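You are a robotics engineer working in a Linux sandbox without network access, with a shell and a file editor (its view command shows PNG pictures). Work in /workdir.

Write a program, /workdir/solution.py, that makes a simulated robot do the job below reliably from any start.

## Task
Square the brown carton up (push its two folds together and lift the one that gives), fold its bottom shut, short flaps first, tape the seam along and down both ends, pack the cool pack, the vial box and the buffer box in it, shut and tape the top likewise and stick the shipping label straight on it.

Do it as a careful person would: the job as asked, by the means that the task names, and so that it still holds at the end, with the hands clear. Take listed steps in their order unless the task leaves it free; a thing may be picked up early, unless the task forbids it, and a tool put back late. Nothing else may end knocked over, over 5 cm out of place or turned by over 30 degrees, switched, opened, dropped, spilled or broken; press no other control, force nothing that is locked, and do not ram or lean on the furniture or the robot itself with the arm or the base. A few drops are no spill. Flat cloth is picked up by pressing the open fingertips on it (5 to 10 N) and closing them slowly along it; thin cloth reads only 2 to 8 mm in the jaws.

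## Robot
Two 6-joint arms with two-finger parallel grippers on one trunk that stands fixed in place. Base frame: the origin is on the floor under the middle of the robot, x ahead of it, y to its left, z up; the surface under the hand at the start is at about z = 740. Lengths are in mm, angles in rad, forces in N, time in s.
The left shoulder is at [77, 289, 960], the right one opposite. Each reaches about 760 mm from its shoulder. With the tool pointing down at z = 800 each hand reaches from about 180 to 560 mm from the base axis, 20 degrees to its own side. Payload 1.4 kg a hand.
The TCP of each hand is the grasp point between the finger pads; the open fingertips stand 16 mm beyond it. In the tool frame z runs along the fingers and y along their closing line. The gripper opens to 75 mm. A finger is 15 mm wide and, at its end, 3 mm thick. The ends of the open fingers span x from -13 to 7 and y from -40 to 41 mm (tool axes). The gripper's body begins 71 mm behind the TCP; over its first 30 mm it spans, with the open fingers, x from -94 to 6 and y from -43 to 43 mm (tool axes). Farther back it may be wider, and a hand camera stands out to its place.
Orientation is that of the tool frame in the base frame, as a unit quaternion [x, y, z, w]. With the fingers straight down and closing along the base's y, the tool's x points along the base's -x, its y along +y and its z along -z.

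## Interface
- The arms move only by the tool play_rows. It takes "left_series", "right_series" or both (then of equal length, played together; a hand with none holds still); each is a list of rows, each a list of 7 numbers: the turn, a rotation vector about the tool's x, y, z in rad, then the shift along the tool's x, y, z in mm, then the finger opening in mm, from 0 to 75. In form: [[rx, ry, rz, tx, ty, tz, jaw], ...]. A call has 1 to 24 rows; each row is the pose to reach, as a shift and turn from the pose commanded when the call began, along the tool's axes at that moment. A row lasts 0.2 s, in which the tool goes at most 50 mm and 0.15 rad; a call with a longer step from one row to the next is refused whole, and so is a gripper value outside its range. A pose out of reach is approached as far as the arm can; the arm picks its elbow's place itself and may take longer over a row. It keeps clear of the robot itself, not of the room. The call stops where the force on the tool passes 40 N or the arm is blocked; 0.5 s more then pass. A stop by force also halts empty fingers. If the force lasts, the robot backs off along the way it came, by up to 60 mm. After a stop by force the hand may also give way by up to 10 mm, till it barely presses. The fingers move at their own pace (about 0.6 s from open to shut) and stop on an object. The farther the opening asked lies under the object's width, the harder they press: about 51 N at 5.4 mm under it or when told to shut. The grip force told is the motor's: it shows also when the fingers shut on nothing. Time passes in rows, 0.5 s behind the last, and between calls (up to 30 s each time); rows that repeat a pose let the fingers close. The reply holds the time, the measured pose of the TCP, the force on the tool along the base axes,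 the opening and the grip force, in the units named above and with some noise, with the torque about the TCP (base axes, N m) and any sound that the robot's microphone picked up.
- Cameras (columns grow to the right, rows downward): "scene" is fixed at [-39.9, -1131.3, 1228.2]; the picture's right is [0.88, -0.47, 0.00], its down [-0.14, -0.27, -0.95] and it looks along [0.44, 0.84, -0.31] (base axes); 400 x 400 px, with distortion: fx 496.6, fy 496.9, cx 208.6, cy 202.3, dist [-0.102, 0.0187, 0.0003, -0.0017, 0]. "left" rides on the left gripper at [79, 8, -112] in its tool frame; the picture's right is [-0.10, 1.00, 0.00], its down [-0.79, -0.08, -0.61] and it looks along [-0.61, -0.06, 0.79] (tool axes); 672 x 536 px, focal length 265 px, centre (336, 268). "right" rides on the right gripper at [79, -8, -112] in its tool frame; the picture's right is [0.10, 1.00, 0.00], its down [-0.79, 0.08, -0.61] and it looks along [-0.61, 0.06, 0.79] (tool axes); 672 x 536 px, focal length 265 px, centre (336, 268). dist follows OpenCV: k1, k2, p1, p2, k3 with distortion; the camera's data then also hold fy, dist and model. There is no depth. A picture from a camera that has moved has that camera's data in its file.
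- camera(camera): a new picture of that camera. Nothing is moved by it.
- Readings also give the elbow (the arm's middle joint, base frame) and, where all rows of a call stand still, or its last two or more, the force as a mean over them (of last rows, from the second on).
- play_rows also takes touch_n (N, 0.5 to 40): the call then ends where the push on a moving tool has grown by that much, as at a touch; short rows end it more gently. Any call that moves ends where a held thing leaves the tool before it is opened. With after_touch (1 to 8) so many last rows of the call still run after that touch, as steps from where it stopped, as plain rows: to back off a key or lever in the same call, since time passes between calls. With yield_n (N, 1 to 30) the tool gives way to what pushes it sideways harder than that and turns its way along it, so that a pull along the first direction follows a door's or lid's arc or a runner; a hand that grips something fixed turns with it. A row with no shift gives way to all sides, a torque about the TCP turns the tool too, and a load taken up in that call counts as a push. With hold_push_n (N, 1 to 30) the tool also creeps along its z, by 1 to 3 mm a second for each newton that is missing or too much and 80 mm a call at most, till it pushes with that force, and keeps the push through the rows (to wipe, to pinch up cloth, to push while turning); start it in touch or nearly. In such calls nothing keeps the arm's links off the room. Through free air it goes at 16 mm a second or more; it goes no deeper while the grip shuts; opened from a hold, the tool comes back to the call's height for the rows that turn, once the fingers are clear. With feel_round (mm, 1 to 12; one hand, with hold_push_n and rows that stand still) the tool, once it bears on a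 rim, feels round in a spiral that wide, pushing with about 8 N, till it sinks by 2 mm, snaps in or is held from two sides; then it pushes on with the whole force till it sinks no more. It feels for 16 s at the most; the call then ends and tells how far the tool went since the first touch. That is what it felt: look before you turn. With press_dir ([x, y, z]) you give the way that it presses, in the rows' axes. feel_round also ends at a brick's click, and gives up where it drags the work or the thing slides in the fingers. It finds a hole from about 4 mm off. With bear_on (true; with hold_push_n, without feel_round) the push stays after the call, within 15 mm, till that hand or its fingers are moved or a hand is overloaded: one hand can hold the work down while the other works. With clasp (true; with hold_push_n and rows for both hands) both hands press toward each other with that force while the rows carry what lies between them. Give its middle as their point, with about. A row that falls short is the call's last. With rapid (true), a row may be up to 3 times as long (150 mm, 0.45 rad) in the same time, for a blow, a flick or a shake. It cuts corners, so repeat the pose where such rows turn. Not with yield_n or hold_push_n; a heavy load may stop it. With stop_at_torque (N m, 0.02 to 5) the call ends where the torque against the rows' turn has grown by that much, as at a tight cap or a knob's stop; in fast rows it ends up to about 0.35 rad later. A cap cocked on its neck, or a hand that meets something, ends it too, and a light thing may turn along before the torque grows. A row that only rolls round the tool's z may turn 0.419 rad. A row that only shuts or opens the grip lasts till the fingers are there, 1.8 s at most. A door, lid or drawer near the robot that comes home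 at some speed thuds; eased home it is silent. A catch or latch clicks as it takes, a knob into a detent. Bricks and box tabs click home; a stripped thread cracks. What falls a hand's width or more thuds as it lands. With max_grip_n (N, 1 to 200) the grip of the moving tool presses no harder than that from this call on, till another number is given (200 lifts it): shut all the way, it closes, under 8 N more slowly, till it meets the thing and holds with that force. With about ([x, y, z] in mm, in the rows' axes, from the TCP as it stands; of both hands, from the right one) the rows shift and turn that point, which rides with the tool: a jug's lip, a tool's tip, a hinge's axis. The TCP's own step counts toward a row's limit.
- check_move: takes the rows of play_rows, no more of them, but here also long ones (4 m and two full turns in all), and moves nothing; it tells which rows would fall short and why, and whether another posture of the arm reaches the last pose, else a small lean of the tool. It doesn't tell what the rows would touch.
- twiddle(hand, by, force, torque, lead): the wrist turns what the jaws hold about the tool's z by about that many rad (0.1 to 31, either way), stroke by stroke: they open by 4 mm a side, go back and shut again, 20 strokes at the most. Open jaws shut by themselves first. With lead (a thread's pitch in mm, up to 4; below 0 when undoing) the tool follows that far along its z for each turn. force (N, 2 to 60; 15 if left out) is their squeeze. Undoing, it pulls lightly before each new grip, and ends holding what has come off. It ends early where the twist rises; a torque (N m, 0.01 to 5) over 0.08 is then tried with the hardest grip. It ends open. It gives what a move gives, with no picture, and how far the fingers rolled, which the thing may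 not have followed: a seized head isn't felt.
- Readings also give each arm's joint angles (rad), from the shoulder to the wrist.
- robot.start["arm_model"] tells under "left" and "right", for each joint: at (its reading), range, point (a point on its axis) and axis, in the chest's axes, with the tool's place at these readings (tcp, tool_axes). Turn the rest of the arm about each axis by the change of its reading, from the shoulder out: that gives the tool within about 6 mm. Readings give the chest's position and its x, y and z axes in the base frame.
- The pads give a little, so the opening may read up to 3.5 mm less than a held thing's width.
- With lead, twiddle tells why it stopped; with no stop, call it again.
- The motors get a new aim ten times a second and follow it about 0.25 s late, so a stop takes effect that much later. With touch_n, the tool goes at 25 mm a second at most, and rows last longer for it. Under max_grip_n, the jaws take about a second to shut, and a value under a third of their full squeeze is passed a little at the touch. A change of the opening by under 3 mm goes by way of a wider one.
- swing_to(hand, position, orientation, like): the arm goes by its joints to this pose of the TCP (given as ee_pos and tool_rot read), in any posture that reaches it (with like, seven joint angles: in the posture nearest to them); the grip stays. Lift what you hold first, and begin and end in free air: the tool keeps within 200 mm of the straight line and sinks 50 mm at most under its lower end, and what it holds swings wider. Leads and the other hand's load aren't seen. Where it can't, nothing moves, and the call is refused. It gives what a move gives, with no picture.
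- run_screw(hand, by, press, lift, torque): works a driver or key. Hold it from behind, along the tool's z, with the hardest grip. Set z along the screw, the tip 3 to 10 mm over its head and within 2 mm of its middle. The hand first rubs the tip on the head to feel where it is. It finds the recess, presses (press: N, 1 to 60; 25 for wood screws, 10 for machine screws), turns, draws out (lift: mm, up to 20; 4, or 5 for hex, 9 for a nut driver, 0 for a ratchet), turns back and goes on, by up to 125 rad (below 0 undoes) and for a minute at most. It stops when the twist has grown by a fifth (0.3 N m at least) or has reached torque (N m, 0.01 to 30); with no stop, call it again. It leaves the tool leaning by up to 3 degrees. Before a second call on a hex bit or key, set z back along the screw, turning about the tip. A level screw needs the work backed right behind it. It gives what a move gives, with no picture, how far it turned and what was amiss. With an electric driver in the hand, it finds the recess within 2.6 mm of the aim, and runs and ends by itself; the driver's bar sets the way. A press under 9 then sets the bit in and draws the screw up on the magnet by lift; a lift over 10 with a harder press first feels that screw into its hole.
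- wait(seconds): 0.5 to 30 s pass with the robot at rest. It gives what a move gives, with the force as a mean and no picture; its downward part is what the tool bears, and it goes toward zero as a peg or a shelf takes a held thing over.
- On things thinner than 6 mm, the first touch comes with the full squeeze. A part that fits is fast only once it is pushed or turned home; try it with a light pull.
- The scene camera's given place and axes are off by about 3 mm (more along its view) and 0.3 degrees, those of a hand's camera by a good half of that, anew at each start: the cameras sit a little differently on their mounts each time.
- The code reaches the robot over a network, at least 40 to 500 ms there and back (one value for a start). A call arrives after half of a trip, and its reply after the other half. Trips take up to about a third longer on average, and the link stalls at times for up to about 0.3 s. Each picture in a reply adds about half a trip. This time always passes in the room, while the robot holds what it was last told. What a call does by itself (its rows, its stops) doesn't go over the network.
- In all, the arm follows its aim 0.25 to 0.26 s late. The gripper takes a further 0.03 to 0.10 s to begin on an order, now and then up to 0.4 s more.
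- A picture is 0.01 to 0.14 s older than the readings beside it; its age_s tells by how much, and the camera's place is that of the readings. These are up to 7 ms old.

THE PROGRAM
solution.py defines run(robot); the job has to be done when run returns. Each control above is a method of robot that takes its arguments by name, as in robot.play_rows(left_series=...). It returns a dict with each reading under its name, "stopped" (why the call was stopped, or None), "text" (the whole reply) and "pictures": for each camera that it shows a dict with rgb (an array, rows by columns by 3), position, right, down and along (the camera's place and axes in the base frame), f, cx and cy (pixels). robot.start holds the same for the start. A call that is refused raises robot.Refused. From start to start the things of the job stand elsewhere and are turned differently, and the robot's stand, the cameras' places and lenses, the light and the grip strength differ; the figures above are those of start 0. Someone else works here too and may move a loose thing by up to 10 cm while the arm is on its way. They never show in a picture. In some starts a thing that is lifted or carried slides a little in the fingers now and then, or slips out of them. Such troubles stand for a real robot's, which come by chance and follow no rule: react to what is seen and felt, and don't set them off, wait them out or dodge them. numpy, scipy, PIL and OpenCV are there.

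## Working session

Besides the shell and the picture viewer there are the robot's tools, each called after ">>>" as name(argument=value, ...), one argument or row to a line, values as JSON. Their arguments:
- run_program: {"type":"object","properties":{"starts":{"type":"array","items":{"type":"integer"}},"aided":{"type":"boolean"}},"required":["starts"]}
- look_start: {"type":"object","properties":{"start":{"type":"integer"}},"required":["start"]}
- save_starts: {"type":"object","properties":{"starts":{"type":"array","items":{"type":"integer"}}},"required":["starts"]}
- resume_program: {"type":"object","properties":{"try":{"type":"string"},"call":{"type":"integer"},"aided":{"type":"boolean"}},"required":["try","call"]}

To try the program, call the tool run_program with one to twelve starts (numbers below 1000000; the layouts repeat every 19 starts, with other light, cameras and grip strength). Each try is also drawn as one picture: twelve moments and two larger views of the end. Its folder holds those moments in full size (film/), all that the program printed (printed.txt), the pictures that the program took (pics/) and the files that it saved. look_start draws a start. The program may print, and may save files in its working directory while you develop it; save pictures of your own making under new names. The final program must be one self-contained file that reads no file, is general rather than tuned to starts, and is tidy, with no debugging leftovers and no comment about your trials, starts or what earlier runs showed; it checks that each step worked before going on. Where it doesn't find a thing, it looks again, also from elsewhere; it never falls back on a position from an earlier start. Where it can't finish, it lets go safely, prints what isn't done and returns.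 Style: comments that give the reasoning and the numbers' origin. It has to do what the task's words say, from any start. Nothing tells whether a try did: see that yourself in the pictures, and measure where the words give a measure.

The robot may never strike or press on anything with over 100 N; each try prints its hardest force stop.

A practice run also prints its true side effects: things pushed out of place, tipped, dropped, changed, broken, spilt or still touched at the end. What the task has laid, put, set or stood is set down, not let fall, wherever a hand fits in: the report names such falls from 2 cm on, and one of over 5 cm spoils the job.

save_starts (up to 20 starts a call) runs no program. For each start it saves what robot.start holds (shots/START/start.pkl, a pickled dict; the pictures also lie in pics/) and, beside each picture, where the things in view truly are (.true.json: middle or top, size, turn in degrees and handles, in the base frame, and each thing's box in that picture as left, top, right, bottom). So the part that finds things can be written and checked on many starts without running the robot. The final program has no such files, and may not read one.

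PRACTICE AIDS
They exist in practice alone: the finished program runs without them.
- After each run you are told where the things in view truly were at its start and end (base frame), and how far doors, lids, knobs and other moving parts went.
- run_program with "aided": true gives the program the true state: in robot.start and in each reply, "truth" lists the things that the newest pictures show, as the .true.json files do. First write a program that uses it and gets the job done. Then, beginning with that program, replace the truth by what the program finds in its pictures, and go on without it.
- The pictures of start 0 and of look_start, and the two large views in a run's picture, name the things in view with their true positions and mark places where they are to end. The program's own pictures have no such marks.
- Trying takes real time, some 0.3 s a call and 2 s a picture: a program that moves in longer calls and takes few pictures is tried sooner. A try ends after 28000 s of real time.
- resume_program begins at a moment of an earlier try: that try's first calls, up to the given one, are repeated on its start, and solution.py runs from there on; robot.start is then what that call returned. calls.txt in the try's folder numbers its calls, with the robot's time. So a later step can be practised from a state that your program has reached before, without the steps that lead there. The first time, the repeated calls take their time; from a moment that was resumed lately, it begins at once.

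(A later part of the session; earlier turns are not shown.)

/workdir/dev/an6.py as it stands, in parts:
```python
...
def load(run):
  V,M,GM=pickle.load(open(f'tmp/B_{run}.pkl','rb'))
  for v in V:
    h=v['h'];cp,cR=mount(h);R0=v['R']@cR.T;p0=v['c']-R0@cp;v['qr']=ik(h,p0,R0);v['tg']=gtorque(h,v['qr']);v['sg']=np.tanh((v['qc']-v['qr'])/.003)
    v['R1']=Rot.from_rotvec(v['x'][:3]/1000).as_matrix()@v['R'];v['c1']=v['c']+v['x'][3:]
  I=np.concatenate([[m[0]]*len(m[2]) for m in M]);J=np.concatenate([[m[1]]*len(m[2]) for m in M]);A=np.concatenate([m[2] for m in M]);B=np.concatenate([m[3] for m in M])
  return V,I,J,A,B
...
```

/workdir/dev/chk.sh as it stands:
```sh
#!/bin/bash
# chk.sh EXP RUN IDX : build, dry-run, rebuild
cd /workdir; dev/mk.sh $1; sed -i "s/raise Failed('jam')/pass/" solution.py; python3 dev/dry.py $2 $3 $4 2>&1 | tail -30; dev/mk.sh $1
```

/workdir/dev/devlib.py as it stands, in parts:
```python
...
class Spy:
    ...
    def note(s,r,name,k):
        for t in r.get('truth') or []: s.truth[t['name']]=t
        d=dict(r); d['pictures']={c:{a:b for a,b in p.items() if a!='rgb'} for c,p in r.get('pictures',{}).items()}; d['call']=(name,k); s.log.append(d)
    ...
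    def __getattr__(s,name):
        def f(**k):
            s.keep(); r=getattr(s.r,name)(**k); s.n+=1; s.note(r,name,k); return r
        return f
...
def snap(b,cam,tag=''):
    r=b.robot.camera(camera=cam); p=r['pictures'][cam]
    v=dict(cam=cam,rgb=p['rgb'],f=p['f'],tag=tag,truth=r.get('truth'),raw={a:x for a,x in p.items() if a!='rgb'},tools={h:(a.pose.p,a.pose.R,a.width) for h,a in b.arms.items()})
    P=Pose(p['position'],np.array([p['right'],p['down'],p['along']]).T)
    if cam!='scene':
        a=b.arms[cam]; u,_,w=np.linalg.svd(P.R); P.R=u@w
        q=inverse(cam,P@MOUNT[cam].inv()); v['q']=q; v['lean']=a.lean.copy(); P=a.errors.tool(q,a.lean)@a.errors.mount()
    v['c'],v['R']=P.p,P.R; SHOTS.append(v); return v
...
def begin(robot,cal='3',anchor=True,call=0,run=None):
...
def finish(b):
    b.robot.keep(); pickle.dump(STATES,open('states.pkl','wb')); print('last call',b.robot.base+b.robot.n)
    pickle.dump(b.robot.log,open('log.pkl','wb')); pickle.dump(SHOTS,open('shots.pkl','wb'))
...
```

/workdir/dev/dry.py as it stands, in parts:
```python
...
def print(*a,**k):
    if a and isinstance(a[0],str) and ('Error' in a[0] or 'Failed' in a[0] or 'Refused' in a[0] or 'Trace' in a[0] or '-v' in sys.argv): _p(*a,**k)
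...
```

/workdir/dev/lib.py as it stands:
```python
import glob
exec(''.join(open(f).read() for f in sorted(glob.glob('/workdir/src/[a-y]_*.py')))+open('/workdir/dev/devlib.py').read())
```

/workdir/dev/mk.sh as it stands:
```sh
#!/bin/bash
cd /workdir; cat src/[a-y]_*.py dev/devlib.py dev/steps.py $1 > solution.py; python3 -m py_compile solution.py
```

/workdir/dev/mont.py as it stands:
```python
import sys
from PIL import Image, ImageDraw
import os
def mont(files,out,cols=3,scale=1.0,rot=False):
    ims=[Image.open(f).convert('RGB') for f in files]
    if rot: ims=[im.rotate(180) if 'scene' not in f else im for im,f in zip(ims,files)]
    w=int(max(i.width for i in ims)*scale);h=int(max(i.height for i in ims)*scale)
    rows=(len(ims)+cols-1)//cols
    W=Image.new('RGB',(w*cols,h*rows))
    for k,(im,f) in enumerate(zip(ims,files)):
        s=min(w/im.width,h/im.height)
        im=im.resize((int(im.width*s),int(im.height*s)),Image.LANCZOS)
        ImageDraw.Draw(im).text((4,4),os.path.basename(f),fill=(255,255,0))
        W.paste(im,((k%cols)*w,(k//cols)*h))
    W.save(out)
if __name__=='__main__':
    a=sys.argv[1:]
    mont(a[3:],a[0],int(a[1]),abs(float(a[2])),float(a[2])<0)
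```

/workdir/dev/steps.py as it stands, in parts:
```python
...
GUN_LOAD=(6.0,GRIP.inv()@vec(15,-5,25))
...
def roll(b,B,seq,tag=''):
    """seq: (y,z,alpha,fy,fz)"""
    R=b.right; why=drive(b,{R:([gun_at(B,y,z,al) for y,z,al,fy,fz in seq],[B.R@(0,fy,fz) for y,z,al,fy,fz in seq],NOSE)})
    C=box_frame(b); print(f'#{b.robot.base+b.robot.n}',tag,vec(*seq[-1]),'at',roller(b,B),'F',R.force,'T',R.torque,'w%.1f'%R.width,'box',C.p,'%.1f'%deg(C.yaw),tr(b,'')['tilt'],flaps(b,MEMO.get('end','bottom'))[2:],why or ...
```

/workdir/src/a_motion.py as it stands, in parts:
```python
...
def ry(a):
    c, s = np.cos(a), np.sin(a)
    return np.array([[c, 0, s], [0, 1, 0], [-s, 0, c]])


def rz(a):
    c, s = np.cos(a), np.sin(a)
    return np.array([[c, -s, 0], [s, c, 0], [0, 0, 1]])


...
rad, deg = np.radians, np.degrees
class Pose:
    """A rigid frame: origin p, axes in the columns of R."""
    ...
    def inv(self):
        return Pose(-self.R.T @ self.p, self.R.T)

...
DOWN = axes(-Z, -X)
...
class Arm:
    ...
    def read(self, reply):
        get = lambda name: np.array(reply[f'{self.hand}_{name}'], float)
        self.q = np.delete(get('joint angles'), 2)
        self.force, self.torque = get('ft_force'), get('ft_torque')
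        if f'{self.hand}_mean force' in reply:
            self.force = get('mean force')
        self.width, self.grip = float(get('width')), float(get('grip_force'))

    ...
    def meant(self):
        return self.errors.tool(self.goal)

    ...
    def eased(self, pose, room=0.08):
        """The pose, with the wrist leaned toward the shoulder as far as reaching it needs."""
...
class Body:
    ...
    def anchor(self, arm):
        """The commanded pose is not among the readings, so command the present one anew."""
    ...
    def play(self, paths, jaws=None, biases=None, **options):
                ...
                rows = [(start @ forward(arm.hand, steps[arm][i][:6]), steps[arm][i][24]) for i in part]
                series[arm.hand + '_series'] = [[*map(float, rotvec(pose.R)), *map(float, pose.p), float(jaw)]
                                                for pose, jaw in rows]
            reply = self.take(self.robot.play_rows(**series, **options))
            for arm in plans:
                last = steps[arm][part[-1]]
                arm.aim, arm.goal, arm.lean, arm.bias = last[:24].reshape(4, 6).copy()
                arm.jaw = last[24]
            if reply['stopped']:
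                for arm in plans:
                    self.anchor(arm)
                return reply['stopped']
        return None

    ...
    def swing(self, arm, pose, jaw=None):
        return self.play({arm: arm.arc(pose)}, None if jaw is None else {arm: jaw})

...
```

>>> resume_program(
  try="045_start7",
  call=147,
  aided=true,
)

```text
start 7: the program ran to its end; ended at 310 s after 17 calls; force stops 0; side effects: sh gun is still touched; picture: runs/047_start7/film.png
truly, at the start (base frame, mm): brown carton middle [415.0, 75.0, 742.0], turned -90.0 degrees; cool pack middle [554.0, 380.0, 752.0], turned 157.0 degrees; brown carton inside top [370.0, 75.0, 818.0], turned -90.0 degrees; vial box middle [370.0, 260.0, 760.0], turned -2.0 degrees; buffer box middle [502.0, 255.0, 758.0], turned -47.0 degrees; shipping label middle [600.0, -225.0, 815.0], turned -90.0 degrees; brown carton back bottom flap middle [326.0, -75.0, 751.0], turned to 0.0 degrees (shut 90.0, open 0.0); brown carton left bottom flap middle [330.0, 110.0, 748.0], turned to 0.0 degrees (shut 90.0, open 0.0); brown carton back wall middle [415.0, -75.0, 751.0], turned to 178.0 degrees (shut 90.0, open 0.0); brown carton front bottom flap middle [326.0, 75.0, 742.0], turned to 0.0 degrees (shut 90.0, open 0.0); brown carton left wall middle [415.0, 110.0, 748.0], turned to 2.0 degrees (shut 90.0, open 0.0); brown carton back top flap middle [504.0, -75.0, 751.0], turned to 0.0 degrees (shut 90.0, open 0.0); brown carton left top flap middle [500.0, 110.0, 748.0], turned to 0.0 degrees (shut 90.0, open 0.0); brown carton front top flap middle [504.0, 75.0, 742.0], turned to 0.0 degrees (shut 90.0, open 0.0); red tape gun middle [439.0, -351.0, 769.0], turned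 10.0 degrees; label feeder middle [626.0, -225.0, 777.0], turned -90.0 degrees
truly, at the end (base frame, mm): brown carton middle [312.0, 0.0, 866.0], turned -90.0 degrees; cool pack middle [554.0, 380.0, 752.0], turned 157.0 degrees; brown carton inside top [389.0, 0.0, 911.0], turned -90.0 degrees; vial box middle [300.0, 448.0, 760.0], turned 0.0 degrees; buffer box middle [429.0, 452.0, 758.0], turned 1.0 degrees; shipping label middle [600.0, -225.0, 815.0], turned -90.0 degrees; red tape gun middle [385.0, -109.0, 1066.0], turned 76.0 degrees; brown carton left bottom flap middle [389.0, 73.0, 911.0], turned to 92.8 degrees (shut 90.0, open 0.0); brown carton left wall middle [389.0, 111.0, 866.0], turned to 89.3 degrees (shut 90.0, open 0.0); brown carton back bottom flap middle [428.0, -2.0, 917.0], turned to 90.4 degrees (shut 90.0, open 0.0); brown carton front bottom flap middle [351.0, 0.0, 917.0], turned to 90.5 degrees (shut 90.0, open 0.0); brown carton back wall middle [466.0, -2.0, 866.0], turned to 90.7 degrees (shut 90.0, open 0.0); brown carton left top flap middle [389.0, 111.0, 782.0], turned to 0.0 degrees (shut 90.0, open 0.0); brown carton right wall middle [389.0, -113.0, 866.0], turned to 89.3 degrees (shut 90.0, open 0.0); brown carton front top flap middle [312.0, 0.0, 778.0], turned to -1.3 degrees (shut 90.0, open 0.0); leaflet middle [759.0, 70.0, 873.0], turned -90.0 degrees
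truly, parts that move: brown carton back bottom flap turns from 90 (shut) to 0 (open) degrees: 0 at the start, 0 to 90.5 on the way, 90.4 at the end; brown carton left bottom flap turns from 90 (shut) to 0 (open) degrees: 0 at the start, 0 to 92.8 on the way, 92.8 at the end; brown carton back wall turns from 90 (shut) to 0 (open) degrees: 178 at the start, 90.7 to 178 on the way, 90.7 at the end; brown carton front bottom flap turns from 90 (shut) to 0 (open) degrees: 0 at the start, 0 to 90.5 on the way, 90.5 at the end; brown carton left wall turns from 90 (shut) to 0 (open) degrees: 2 at the start, 2 to 89.3 on the way, 89.3 at the end; brown carton back top flap turns from 90 (shut) to 0 (open) degrees: 0 at the start, 0 to 0 on the way, 0 at the end; brown carton left top flap turns from 90 (shut) to 0 (open) degrees: 0 at the start, 0 to 0 on the way, 0 at the end; brown carton front top flap turns from 90 (shut) to 0 (open) degrees: 0 at the start, -1.5 to 0 on the way, -1.3 at the end
#148  [-140.  -25.   95.    0.    0.] at [  -2.9 -142.9  -28.9] F [-0.3 -2.5 -2.6] T [-0.   0.1  0.1] w22.0 box [389.5  -1.  913. ] -0.3 90 [89.6, 90.4] 
#149  [-123.  -25.   95.    4.    0.] at [   0.3 -122.5  -27.4] F [-1.3 -5.5 -6.1] T [-0.5  0.   0.1] w22.0 box [389.5  -1.  913. ] -0.3 90 [89.6, 90.4] 
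#150  [-123.    0.   95.    3.    0.] at [  -0.8 -122.7   -2.8] F [ 2.1 -3.2 -8. ] T [-0.2 -0.1  0. ] w22.0 box [389.5  -1.  913. ] -0.3 90 [89.6, 90.4] 
#151  [-104.   16.   95.    0.    0.] at [   3.4 -100.9   16.2] F [-1.4 -2.7 -7.4] T [ 0.1 -0.   0.1] w22.0 box [389.5  -1.  913. ] -0.3 90 [89.6, 90.4] 
#152  [-104.   12.   95.    0.   -4.] at [   3.5 -100.9   11.1] F [0.3 0.2 2.7] T [0.2 0.2 0. ] w22.0 box [389.5  -1.  913. ] -0.3 90 [90.3, 90.5] 
#153  [-84.   11.5  95.    0.   -6. ] at [  5.4 -82.2  11.2] F [-1.1 -4.5 -0.2] T [0.3 0.2 0.1] w22.0 box [389.5  -1.  913. ] -0.3 90 [90.4, 90.5]  heard:rip
#154  [-64.   11.5  95.    0.   -6. ] at [  5.2 -62.3  11.6] F [-0.7 -3.6 -0.5] T [0.3 0.1 0.1] w22.0 box [389.5  -1.  913. ] -0.3 90 [90.4, 90.5]  heard:rip
#155  [-44.   11.5  95.    0.   -6. ] at [  5.9 -43.8  11.2] F [-1.6 -4.  -0.1] T [0.2 0.1 0.1] w22.0 box [389.5  -1.  913. ] -0.3 90 [90.4, 90.5]  heard:rip
#156  [-44.   11.5  95.    0.  -12. ] at [  3.6 -43.8   7.9] F [-0.5 -2.3  4.9] T [0.5 0.1 0.1] w22.0 box [389.5  -1.  913. ] -0.3 90 [90.5, 90.5] 
[92.8, 92.0, 90.5, 90.5]
gun 76.0 91 [-0.4 -0.7  0.8] [-1.3 -0.3  2.5]
['cool pack', 'vial box', 'buffer box', 'red tape gun', 'label feeder', 'leaflet', 'shipping label', 'rotor bucket']
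last call 164
```

```bash
cd /workdir; python3 dev/mont.py tmp/m.png 2 -1.2 runs/047_start7/pics/*.png; ls runs/047_start7/pics
```

```text
188_scene.json
188_scene.png
199_left.json
199_left.png
202_left.json
202_left.png
205_left.json
205_left.png
206_scene.json
206_scene.png
```

View /workdir/tmp/m.png

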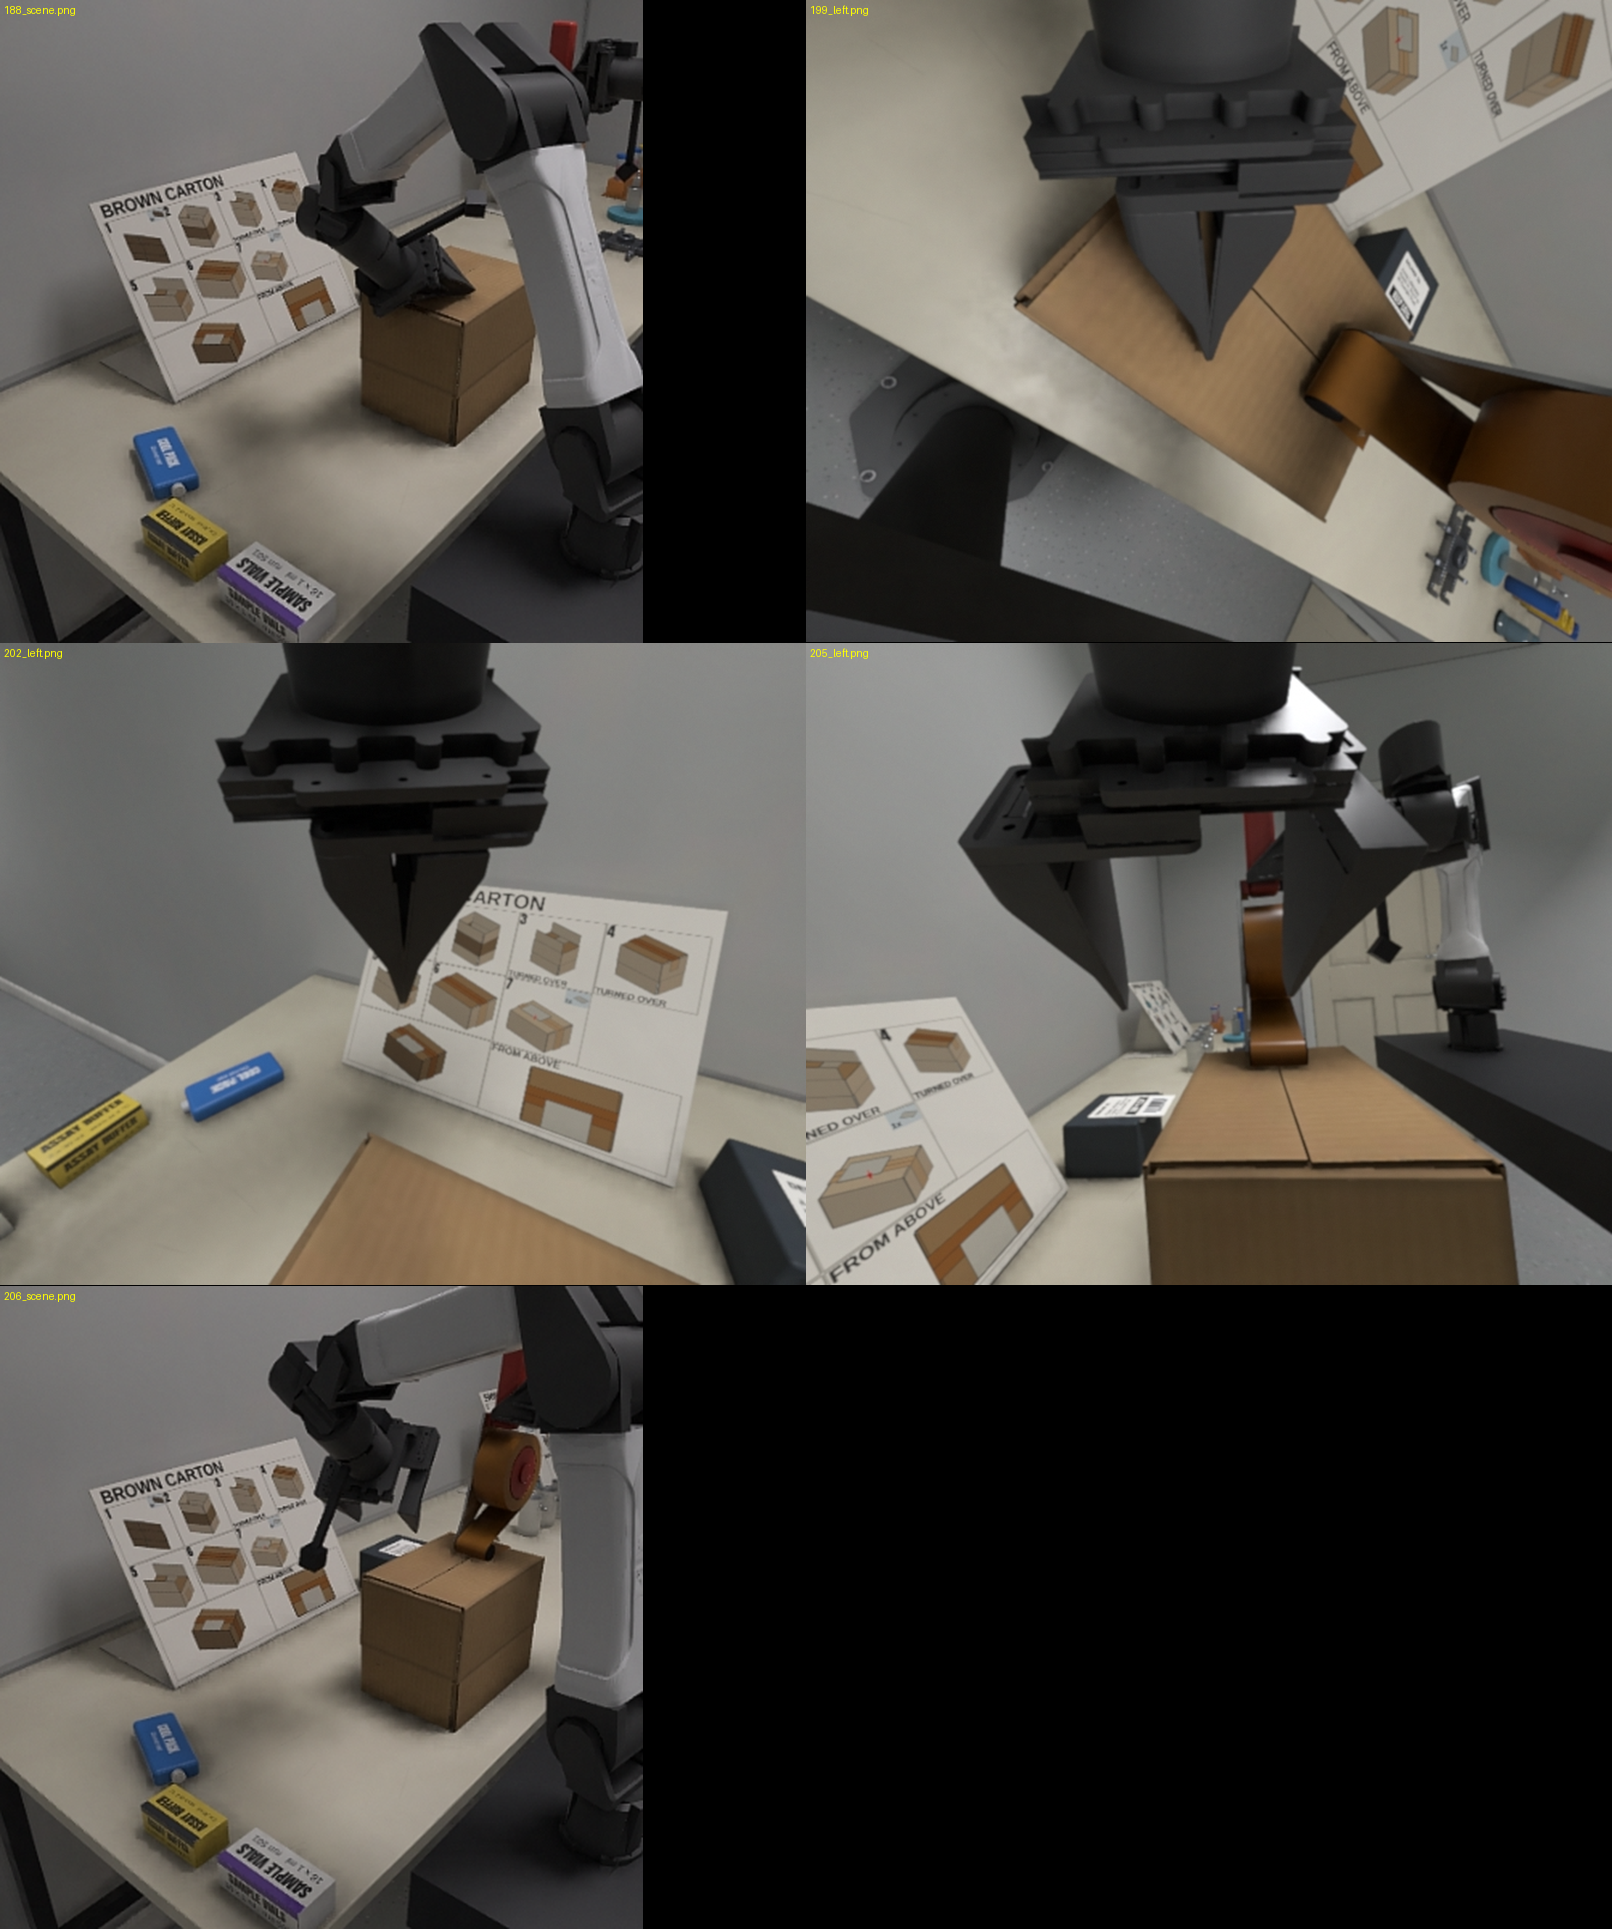

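```bash
cd /workdir; python3 - <<'E'
from PIL import Image
def crop(f,box,s):
    im=Image.open(f).convert('RGB').rotate(180).crop(box); return im.resize((im.width*s,im.height*s),Image.LANCZOS)
a=crop('runs/044_start7/pics/147_right.png',(300,290,440,430),4)
b=crop('runs/044_start7/pics/149_right.png',(220,240,360,380),4)
c=crop('runs/047_start7/pics/199_left.png',(400,250,540,390),4)
d=crop('runs/047_start7/pics/202_left.png',(300,200,610,440),3)
e=crop('runs/044_start7/pics/152_right.png',(300,220,420,360),4)
W=Image.new('RGB',(1680,1280)); W.paste(a,(0,0)); W.paste(b,(560,0)); W.paste(c,(1120,0)); W.paste(d,(0,560)); W.paste(e,(1000,560)); W.save('tmp/m.png')
E
```

```text
(no output)
```

View /workdir/tmp/m.png

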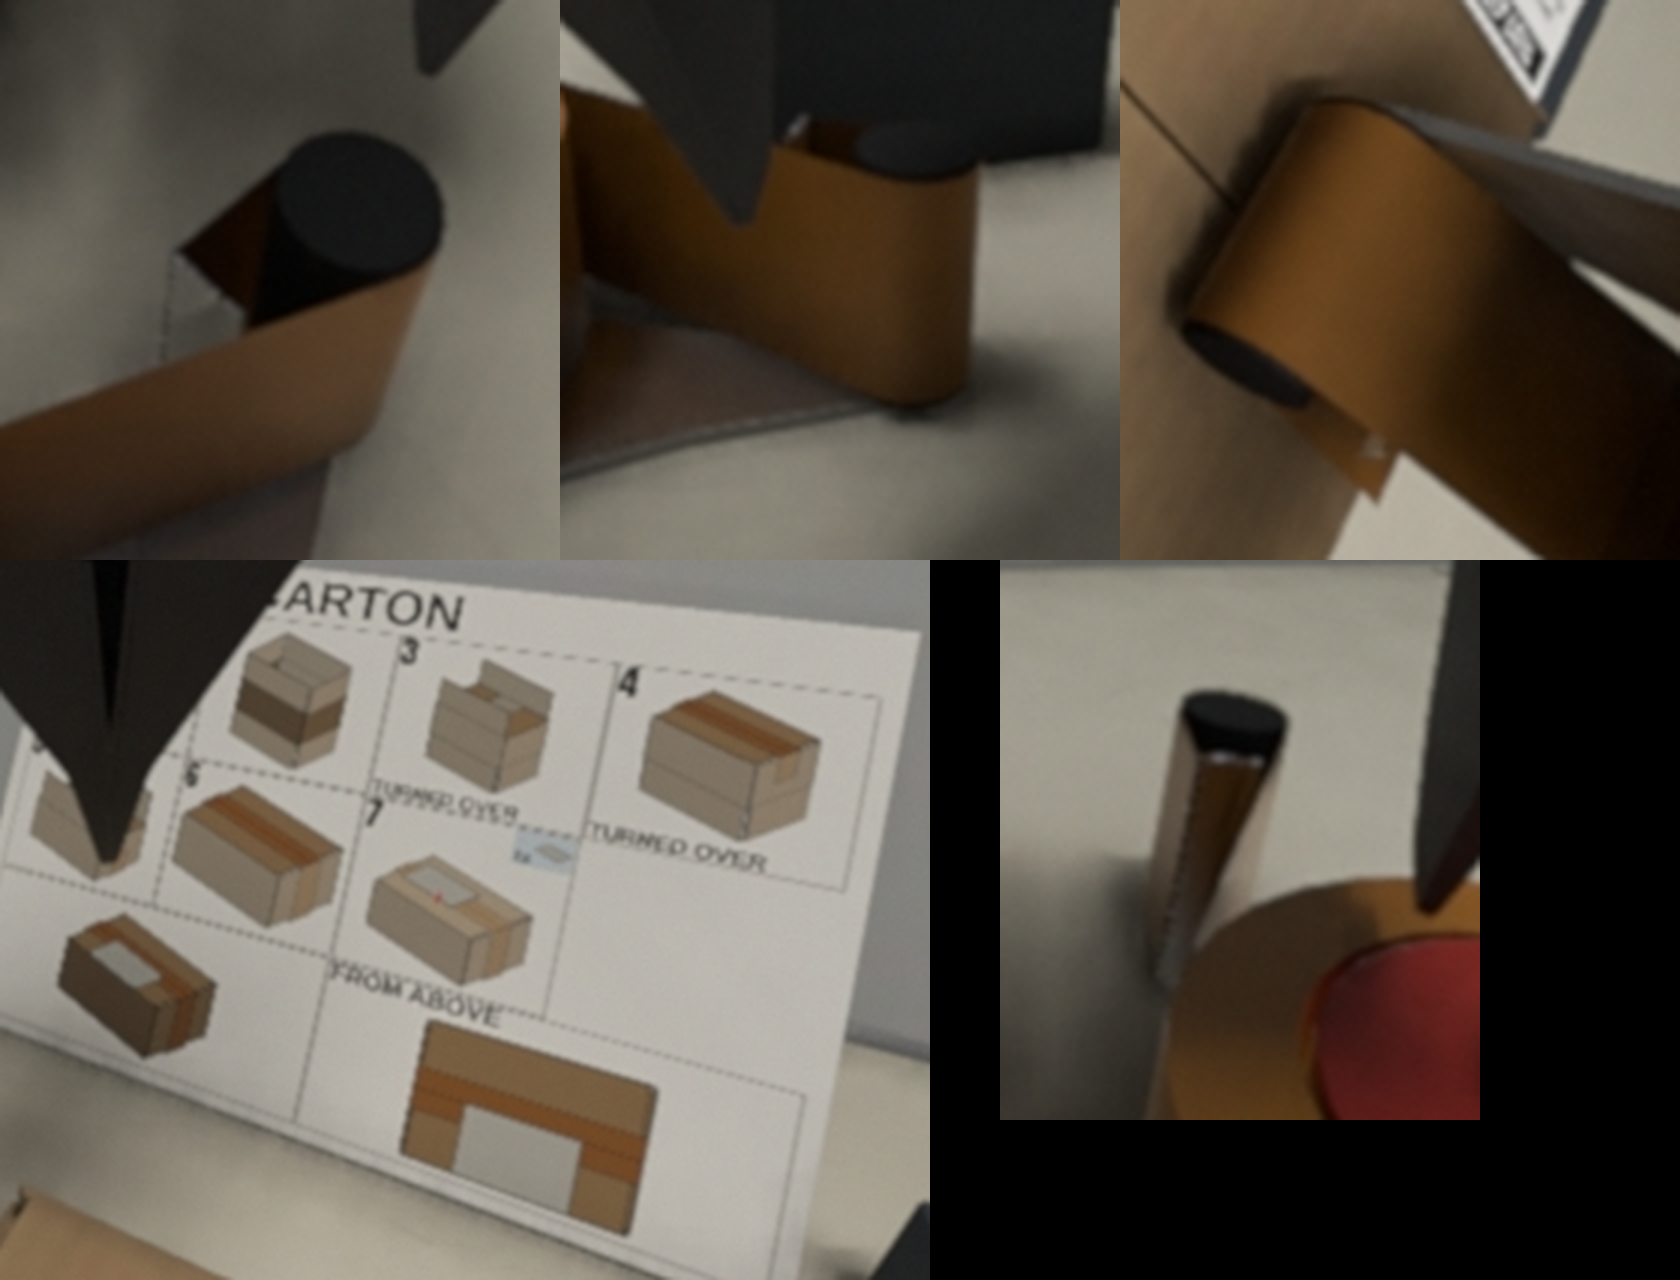

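```bash
cd /workdir; cat > dev/e21.py <<'E'
def run(robot):
    b=begin(robot,'7',call=164,run='047_start7');L,R=b.left,b.right
    try:
        B=Pose(*MEMO['B'])+(-4,0,0); R.load=GUN_LOAD
        b.swing(L,L.eased(Pose((500,290,900),rz(rad(-105))@ry(-rad(35))@DOWN)))
        roll(b,B,[(y,11.5,al,1,-8) for y,al in np.linspace((-40,95),(40,80),10)])
        roll(b,B,[(y,11.5,al,1,-7) for y,al in np.linspace((46,80),(96,65),8)]); snap(b,'left')
        roll(b,B,[(y,z,65,1,-f) for y,z,f in ((100,11.5,5),(103,11.5,3),(106,12,0),(112,13,0),(122,13,0),(135,12,0))])
        for y,z in ((150,-10),(150,-30),(148,-45),(142,-55)):
            p=B.inv()@(R.meant@NOSE); roll(b,B,[(a,c,65,0,0) for a,c in np.linspace(p[1:],(y,z),4)[1:]])
        snap(b,'left'); snap(b,'scene')
        for al in (70,75,80,85): roll(b,B,[(142,-55,al,0,0)]*2)
        snap(b,'left'); snap(b,'scene')
        roll(b,B,[(y,-55,85,0,0) for y in (150,160,170)]); snap(b,'left'); snap(b,'scene')
    except Exception as e: print(repr(e))
    finish(b)
E
dev/chk.sh dev/e21.py 047_start7 17
```

```text
dry ok, t=22
```

>>> resume_program(
  try="047_start7",
  call=164,
  aided=true,
)

```text
start 7: the program ran to its end; ended at 334 s after 20 calls; force stops 0; side effects: sh gun is still touched; picture: runs/048_start7/film.png
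truly, at the start (base frame, mm): brown carton middle [415.0, 75.0, 742.0], turned -90.0 degrees; cool pack middle [554.0, 380.0, 752.0], turned 157.0 degrees; brown carton inside top [370.0, 75.0, 818.0], turned -90.0 degrees; vial box middle [370.0, 260.0, 760.0], turned -2.0 degrees; buffer box middle [502.0, 255.0, 758.0], turned -47.0 degrees; shipping label middle [600.0, -225.0, 815.0], turned -90.0 degrees; brown carton back bottom flap middle [326.0, -75.0, 751.0], turned to 0.0 degrees (shut 90.0, open 0.0); brown carton left bottom flap middle [330.0, 110.0, 748.0], turned to 0.0 degrees (shut 90.0, open 0.0); brown carton back wall middle [415.0, -75.0, 751.0], turned to 178.0 degrees (shut 90.0, open 0.0); brown carton front bottom flap middle [326.0, 75.0, 742.0], turned to 0.0 degrees (shut 90.0, open 0.0); brown carton left wall middle [415.0, 110.0, 748.0], turned to 2.0 degrees (shut 90.0, open 0.0); brown carton back top flap middle [504.0, -75.0, 751.0], turned to 0.0 degrees (shut 90.0, open 0.0); brown carton left top flap middle [500.0, 110.0, 748.0], turned to 0.0 degrees (shut 90.0, open 0.0); brown carton front top flap middle [504.0, 75.0, 742.0], turned to 0.0 degrees (shut 90.0, open 0.0); red tape gun middle [439.0, -351.0, 769.0], turned 10.0 degrees; label feeder middle [626.0, -225.0, 777.0], turned -90.0 degrees
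truly, at the end (base frame, mm): brown carton middle [311.0, 0.0, 866.0], turned -90.0 degrees; cool pack middle [554.0, 380.0, 752.0], turned 157.0 degrees; vial box middle [300.0, 448.0, 760.0], turned 0.0 degrees; buffer box middle [429.0, 452.0, 758.0], turned 1.0 degrees; shipping label middle [600.0, -225.0, 815.0], turned -90.0 degrees; red tape gun middle [381.0, 127.0, 1065.0], turned -61.0 degrees; brown carton left bottom flap middle [388.0, 73.0, 911.0], turned to 92.8 degrees (shut 90.0, open 0.0); brown carton left wall middle [388.0, 111.0, 866.0], turned to 89.3 degrees (shut 90.0, open 0.0); brown carton front bottom flap middle [349.0, 0.0, 917.0], turned to 90.5 degrees (shut 90.0, open 0.0); brown carton back bottom flap middle [427.0, -2.0, 917.0], turned to 90.3 degrees (shut 90.0, open 0.0); brown carton left top flap middle [388.0, 111.0, 782.0], turned to 0.0 degrees (shut 90.0, open 0.0); brown carton back wall middle [465.0, -2.0, 866.0], turned to 90.7 degrees (shut 90.0, open 0.0); brown carton back top flap middle [464.0, -2.0, 778.0], turned to 0.9 degrees (shut 90.0, open 0.0); leaflet middle [759.0, 70.0, 873.0], turned -90.0 degrees; brown carton front top flap middle [311.0, 0.0, 778.0], turned to -0.4 degrees (shut 90.0, open 0.0)
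truly, parts that move: brown carton back bottom flap turns from 90 (shut) to 0 (open) degrees: 0 at the start, 0 to 90.5 on the way, 90.3 at the end; brown carton left bottom flap turns from 90 (shut) to 0 (open) degrees: 0 at the start, 0 to 92.8 on the way, 92.8 at the end; brown carton back wall turns from 90 (shut) to 0 (open) degrees: 178 at the start, 90.7 to 178 on the way, 90.7 at the end; brown carton front bottom flap turns from 90 (shut) to 0 (open) degrees: 0 at the start, 0 to 90.5 on the way, 90.5 at the end; brown carton left wall turns from 90 (shut) to 0 (open) degrees: 2 at the start, 2 to 89.3 on the way, 89.3 at the end; brown carton back top flap turns from 90 (shut) to 0 (open) degrees: 0 at the start, 0 to 0.9 on the way, 0.9 at the end; brown carton left top flap turns from 90 (shut) to 0 (open) degrees: 0 at the start, 0 to 0 on the way, 0 at the end; brown carton front top flap turns from 90 (shut) to 0 (open) degrees: 0 at the start, -1.5 to 0 on the way, -0.4 at the end
#166  [40.  11.5 80.   1.  -8. ] at [ 2.1 43.5 10.2] F [-1.4 -4.8  1. ] T [0.1 0.1 0. ] w22.0 box [389.  -1. 913.] 0.0 90 [90.5, 90.3]  heard:rip, rip
#167  [96.  11.5 65.   1.  -7. ] at [ 1.8 98.9  9.1] F [-1.1 -8.6  0.2] T [-0.   0.1  0.1] w22.0 box [388.5  -1.  913. ] 0.3 90 [90.5, 90.3]  heard:rip, rip
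#169  [135.  12.  65.   1.   0.] at [ -1.7 137.5  13. ] F [ -3.5 -14.5  -8.8] T [ 0.4 -0.2  0.3] w22.0 box [388.5  -1.  913. ] 0.3 90 [90.5, 90.3] 
#170  [150. -10.  65.   0.   0.] at [ -3.  140.2  11.3] F [ -4.4 -14.1  -7.1] T [ 0.5 -0.3  0.8] w22.0 box [388.5  -1.  913. ] 0.3 90 [90.5, 90.3] 
#171  [150. -30.  65.   0.   0.] at [ -3.1 139.9  10.9] F [ -4.6 -13.1  -6.4] T [ 0.6 -0.3  0.8] w22.0 box [388.5  -1.  913. ] 0.3 90 [90.5, 90.3] 
#172  [148. -45.  65.   0.   0.] at [ -3.4 140.1  10.9] F [ -4.3 -14.   -6.6] T [ 0.5 -0.3  0.8] w22.0 box [388.5  -1.  913. ] 0.3 90 [90.5, 90.3] 
#173  [142. -55.  65.   0.   0.] at [  1.3 148.3   7.8] F [ 1.4  9.  -1.6] T [0.3 0.1 0.3] w22.0 box [388.5  -1.  913. ] 0.3 90 [90.5, 90.3] 
#176  [142. -55.  70.   0.   0.] at [ -0.5 142.2  -5.9] F [ 1.8  7.7 -3.4] T [ 0.  0. -0.] w22.0 box [388.5  -1.  913. ] 0.3 90 [90.5, 90.3] 
#177  [142. -55.  75.   0.   0.] at [  0.1 144.   -1.7] F [ 1.8  7.4 -1.9] T [ 0.1  0.  -0. ] w22.0 box [388.5  -1.  913. ] 0.3 90 [90.5, 90.3] 
#178  [142. -55.  80.   0.   0.] at [ -0.6 142.7  -4.9] F [ 1.8  7.  -2.3] T [-0.   0.1 -0. ] w22.0 box [388.5  -1.  913. ] 0.3 90 [90.5, 90.3] 
#179  [142. -55.  85.   0.   0.] at [ -0.1 142.   -3.1] F [ 0.7  6.2 -2.5] T [ 0.  0. -0.] w22.0 box [388.5  -1.  913. ] 0.3 90 [90.5, 90.3] 
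#182  [170. -55.  85.   0.   0.] at [  1.4 172.    2.1] F [-1.9 -6.8 -5.5] T [ 0.2 -0.   0.1] w22.0 box [388.5  -1.  913. ] 0.3 90 [90.5, 90.3] 
last call 184
```

```bash
cd /workdir; ls runs/048_start7/pics; python3 dev/mont.py tmp/m.png 3 -0.9 $(ls runs/048_start7/pics/*.png | tail -6); python3 - <<'E'
import pickle
log=pickle.load(open('runs/048_start7/log.pkl','rb'))
for i in (5,7,9,15):
    t=log[i]['text'].split('\n'); print(i,[l for l in t if not l.startswith(('left','chest'))])
E
```

```text
208_scene.json
208_scene.png
212_left.json
212_left.png
218_left.json
218_left.png
219_scene.json
219_scene.png
224_left.json
224_left.png
225_scene.json
225_scene.png
227_left.json
227_left.png
228_scene.json
228_scene.png
5 ['t: 320.6', 'right_ee_pos: [371.4, 177.0, 1127.3]', 'right_tool_rot: [-0.112, 0.69, -0.114, 0.706]', 'right_ft_force: [-3.5, -14.5, -8.8]', 'right_ft_torque: [0.4, -0.22, 0.33]', 'right_width: 22.0', 'right_grip_force: 57.2', 'right_joint angles: [1.285, 0.679, 0.0, 1.157, -0.346, 2.855, -0.398]', 'right_elbow: [111.8, -122.4, 1164.4]', "right joints allow a turn about the tool's z of: [1.222, 0.0]", 'the left forearm leant on something, up to 6 N']
7 ['t: 322.8', 'right_ee_pos: [370.5, 176.8, 1125.9]', 'right_tool_rot: [-0.097, 0.692, -0.119, 0.705]', 'right_ft_force: [-4.6, -13.1, -6.4]', 'right_ft_torque: [0.55, -0.34, 0.82]', 'right_width: 22.0', 'right_grip_force: 56.9', 'right_joint angles: [1.288, 0.696, 0.0, 1.138, -0.356, 2.885, -0.396]', 'right_elbow: [113.0, -117.0, 1159.6]', 'right hand out of reach, approached as far as the arm can: row 1 (row 1: the arm would meet the other arm; short by 14.0 mm and 0.017 rad)', "right joints allow a turn about the tool's z of: [1.222, 0.0]", 'the left forearm leant on something, up to 7 N']
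9 ['t: 325.2', 'right_ee_pos: [373.9, 177.2, 1125.5]', 'right_tool_rot: [-0.088, 0.688, -0.103, 0.713]', 'right_ft_force: [1.4, 9.0, -1.6]', 'right_ft_torque: [0.35, 0.11, 0.28]', 'right_width: 22.0', 'right_grip_force: 56.8', 'right_joint angles: [1.281, 0.688, 0.0, 1.171, -0.421, 2.864, -0.398]', 'right_elbow: [113.1, -121.8, 1160.3]', "right joints allow a turn about the tool's z of: [1.396, 0.0]", 'the left forearm leant on something, up to 8 N']
15 ['t: 330.8', 'right_ee_pos: [372.5, 119.2, 1114.9]', 'right_tool_rot: [-0.002, 0.697, 0.012, 0.717]', 'right_ft_force: [0.7, 6.2, -2.5]', 'right_ft_torque: [0.0, 0.02, -0.04]', 'right_width: 22.0', 'right_grip_force: 56.6', 'right_joint angles: [1.234, 0.391, 0.0, 1.644, -0.546, 2.784, -0.063]', 'right_elbow: [101.7, -188.9, 1203.9]', "right joints allow a turn about the tool's z of: [2.094, -1.92]"]
```

View /workdir/tmp/m.png

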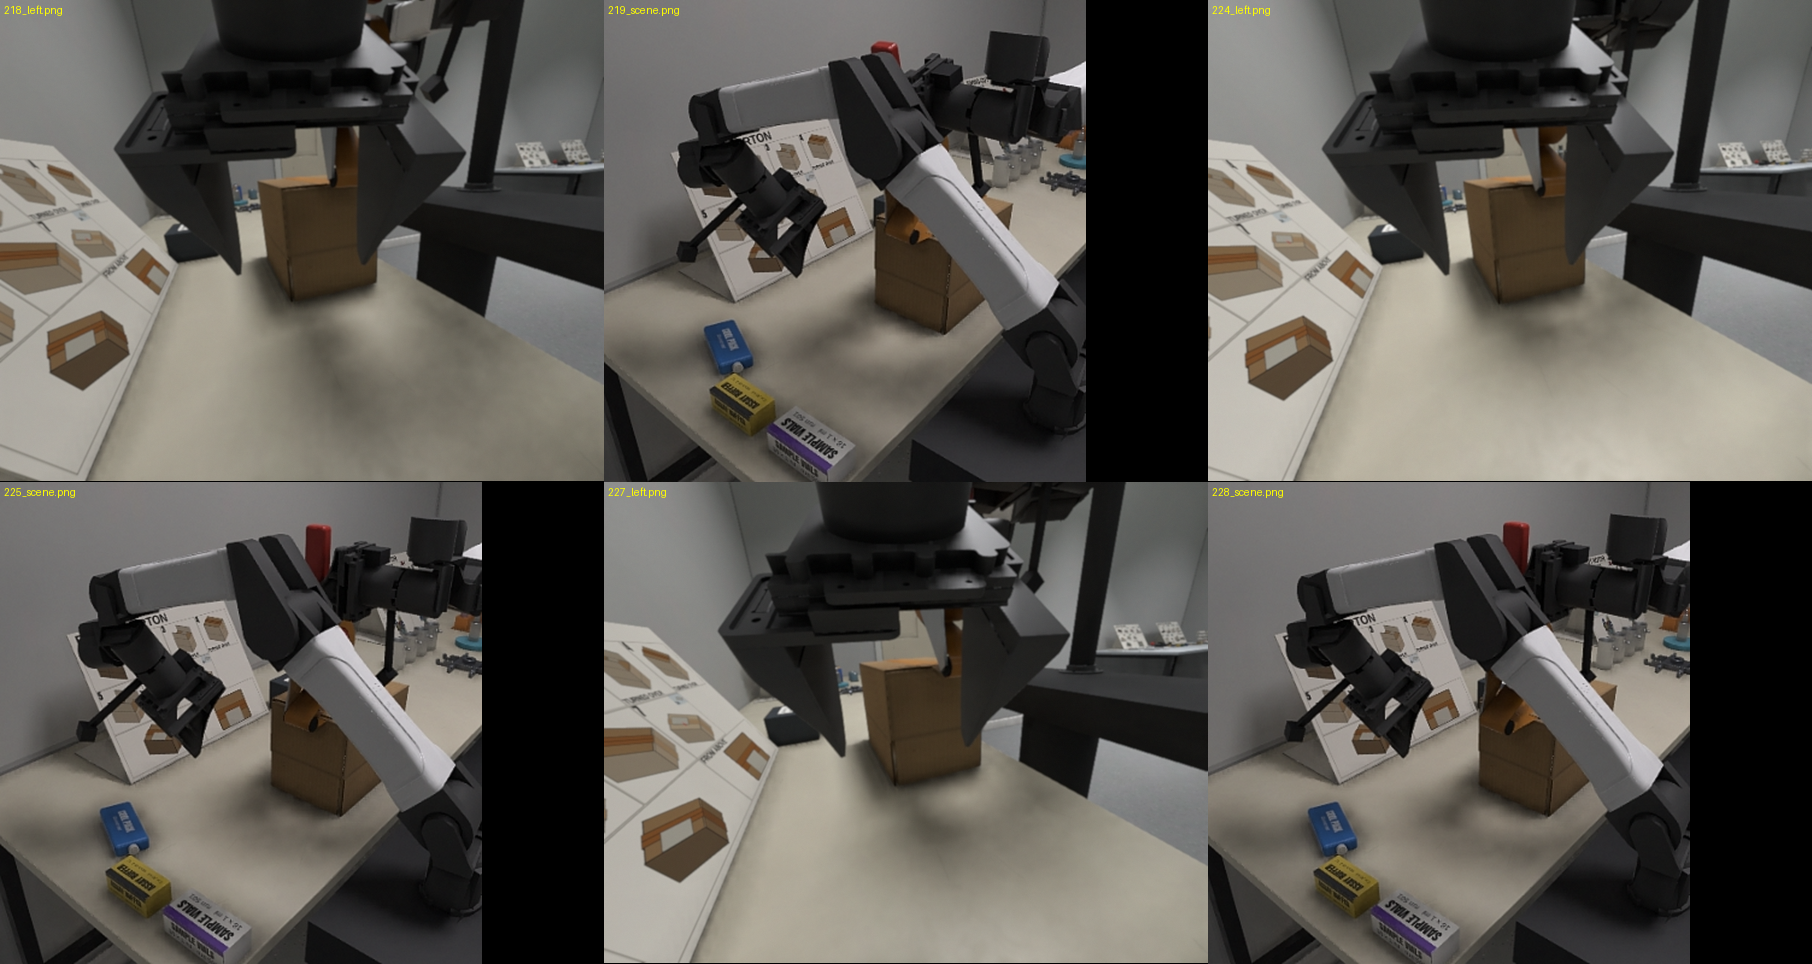

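```bash
cd /workdir; python3 - <<'E'
import pickle
log=pickle.load(open('runs/048_start7/log.pkl','rb'))
for i in (6,7): print({k:v for k,v in log[i].items() if k not in('truth','text','call') and not k.startswith('left')})
import glob,re,collections
C=collections.Counter()
for f in glob.glob('runs/*/log.pkl'):
    for d in pickle.load(open(f,'rb')):
        for l in d.get('text','').split('\n'):
            C[re.sub(r'[-\d.]+','#',l)[:130]]+=1
for k,v in C.most_common(): 
    if not k.startswith(('left_','right_')): print(v,k)
E
```

```text
{'stopped': None, 't': 321.8, 'right_ee_pos': [370.5, 176.8, 1125.9], 'right_tool_rot': [-0.097, 0.692, -0.119, 0.705], 'right_ft_force': [-4.4, -14.1, -7.1], 'right_ft_torque': [0.54, -0.33, 0.84], 'right_width': 22.0, 'right_grip_force': 57.6, 'right_joint angles': [1.288, 0.696, 0.0, 1.138, -0.356, 2.885, -0.396], 'right_elbow': [113.0, -117.0, 1159.6], 'right hand out of reach, approached as far as the arm can': 'row 2 (row 2: the arm would meet the other arm; short by 7.0 mm and 0.0 rad)', "right joints allow a turn about the tool's z of": [1.222, 0.0], 'the left forearm leant on something, up to 9 N': '', 'chest position': [0.1, 0.0, 960.1], 'chest axes': [[1.0, 0.0, -0.0001], [0.0, 1.0, 0.0], [0.0001, 0.0, 1.0]], 'pictures': {}}
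{'stopped': None, 't': 322.8, 'right_ee_pos': [370.5, 176.8, 1125.9], 'right_tool_rot': [-0.097, 0.692, -0.119, 0.705], 'right_ft_force': [-4.6, -13.1, -6.4], 'right_ft_torque': [0.55, -0.34, 0.82], 'right_width': 22.0, 'right_grip_force': 56.9, 'right_joint angles': [1.288, 0.696, 0.0, 1.138, -0.356, 2.885, -0.396], 'right_elbow': [113.0, -117.0, 1159.6], 'right hand out of reach, approached as far as the arm can': 'row 1 (row 1: the arm would meet the other arm; short by 14.0 mm and 0.017 rad)', "right joints allow a turn about the tool's z of": [1.222, 0.0], 'the left forearm leant on something, up to 7 N': '', 'chest position': [0.1, 0.0, 960.1], 'chest axes': [[1.0, 0.0, -0.0001], [0.0, 1.0, 0.0], [0.0001, 0.0, 1.0]], 'pictures': {}}
1316 t: #
1316 chest position: [#, #, #]
1316 chest axes: [[#, #, #], [#, #, #], [#, #, #]]
934 right joints allow a turn about the tool's z of: [#, #]
814 left joints allow a turn about the tool's z of: [#, #]
229 taken
46 the right forearm leant on something, up to # N
41 stops so far: #, the hardest at # N
5 the left forearm leant on something, up to # N
3 heard: rip
3 right hand out of reach, approached as far as the arm can: row # (row #: the arm would meet the other arm; short by # mm and # rad
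2 stopped in row # (right hand): the force on the tool passed its limit at # N (the readings are from after the stop); the commanded
2 heard: rip, rip
1 stopped in row # (right hand): the held thing left the tool; the commanded pose is now the measured one
```

```bash
cd /workdir; python3 - <<'E'
import pickle,glob
for f in sorted(glob.glob('runs/*/log.pkl')):
    o=[(i,l[4:9],l.split('up to')[1]) for i,d in enumerate(pickle.load(open(f,'rb'))) for l in d.get('text','').split('\n') if 'leant' in l]
    if o: print(f,len(o),o[:2],o[-1])
E
python3 - <<'E'
s=open('/workdir/src/a_motion.py').read()
s=s.replace("""            if reply['stopped']:
                for arm in plans:
                    self.anchor(arm)
                return reply['stopped']
""","""            why = reply['stopped'] or next((key for key in reply if 'out of reach' in key), None)
            if why:
                for arm in plans:
                    self.anchor(arm)
                return why
""")
open('/workdir/src/a_motion.py','w').write(s)
s=open('/workdir/dev/devlib.py').read()
s=s.replace("s.n+=1; s.note(r,name,k); return r","s.n+=1; s.note(r,name,k); [print('!!',s.base+s.n,a,r[a]) for a in r if 'leant' in a or 'out of reach' in a]; return r")
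open('/workdir/dev/devlib.py','w').write(s)
E
sed -i "s/b.swing(L,L.eased(Pose((500,290,900),rz(rad(-105))@ry(-rad(35))@DOWN)))/b.swing(L,L.eased(Pose((450,330,1000),rz(rad(-80))@ry(-rad(35))@DOWN))); b.swing(L,L.eased(Pose((380,520,930),rz(rad(-75))@ry(-rad(30))@DOWN)))/" dev/e21.py; dev/chk.sh dev/e21.py 047_start7 17
```

```text
runs/028_start7/log.pkl 2 [(9, 'right', ' 6 N'), (10, 'right', ' 6 N')] (10, 'right', ' 6 N')
runs/029_start7/log.pkl 5 [(7, 'right', ' 7 N'), (8, 'right', ' 7 N')] (11, 'right', ' 4 N')
runs/030_start7/log.pkl 5 [(10, 'right', ' 11 N'), (11, 'right', ' 11 N')] (14, 'right', ' 10 N')
runs/031_start7/log.pkl 4 [(10, 'right', ' 11 N'), (11, 'right', ' 11 N')] (13, 'right', ' 9 N')
runs/032_start7/log.pkl 9 [(9, 'right', ' 12 N'), (10, 'right', ' 12 N')] (17, 'right', ' 9 N')
runs/033_start7/log.pkl 9 [(10, 'right', ' 10 N'), (11, 'right', ' 11 N')] (18, 'right', ' 9 N')
runs/034_start7/log.pkl 4 [(9, 'right', ' 11 N'), (10, 'right', ' 12 N')] (12, 'right', ' 9 N')
runs/035_start7/log.pkl 4 [(10, 'right', ' 11 N'), (11, 'right', ' 11 N')] (13, 'right', ' 10 N')
runs/036_start7/log.pkl 4 [(10, 'right', ' 12 N'), (11, 'right', ' 12 N')] (13, 'right', ' 10 N')
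runs/048_start7/log.pkl 5 [(5, 'left ', ' 6 N'), (6, 'left ', ' 9 N')] (9, 'left ', ' 8 N')
Failed('the left arm does not reach [380. 520. 930.]')
dry ok, t=2
```

```bash
cd /workdir; sed -i "s/Pose((380,520,930),rz(rad(-75))@ry(-rad(30))@DOWN)/Pose((380,480,950),rz(rad(-60))@ry(-rad(15))@DOWN)/" dev/e21.py; dev/chk.sh dev/e21.py 047_start7 17
```

```text
dry ok, t=23
```

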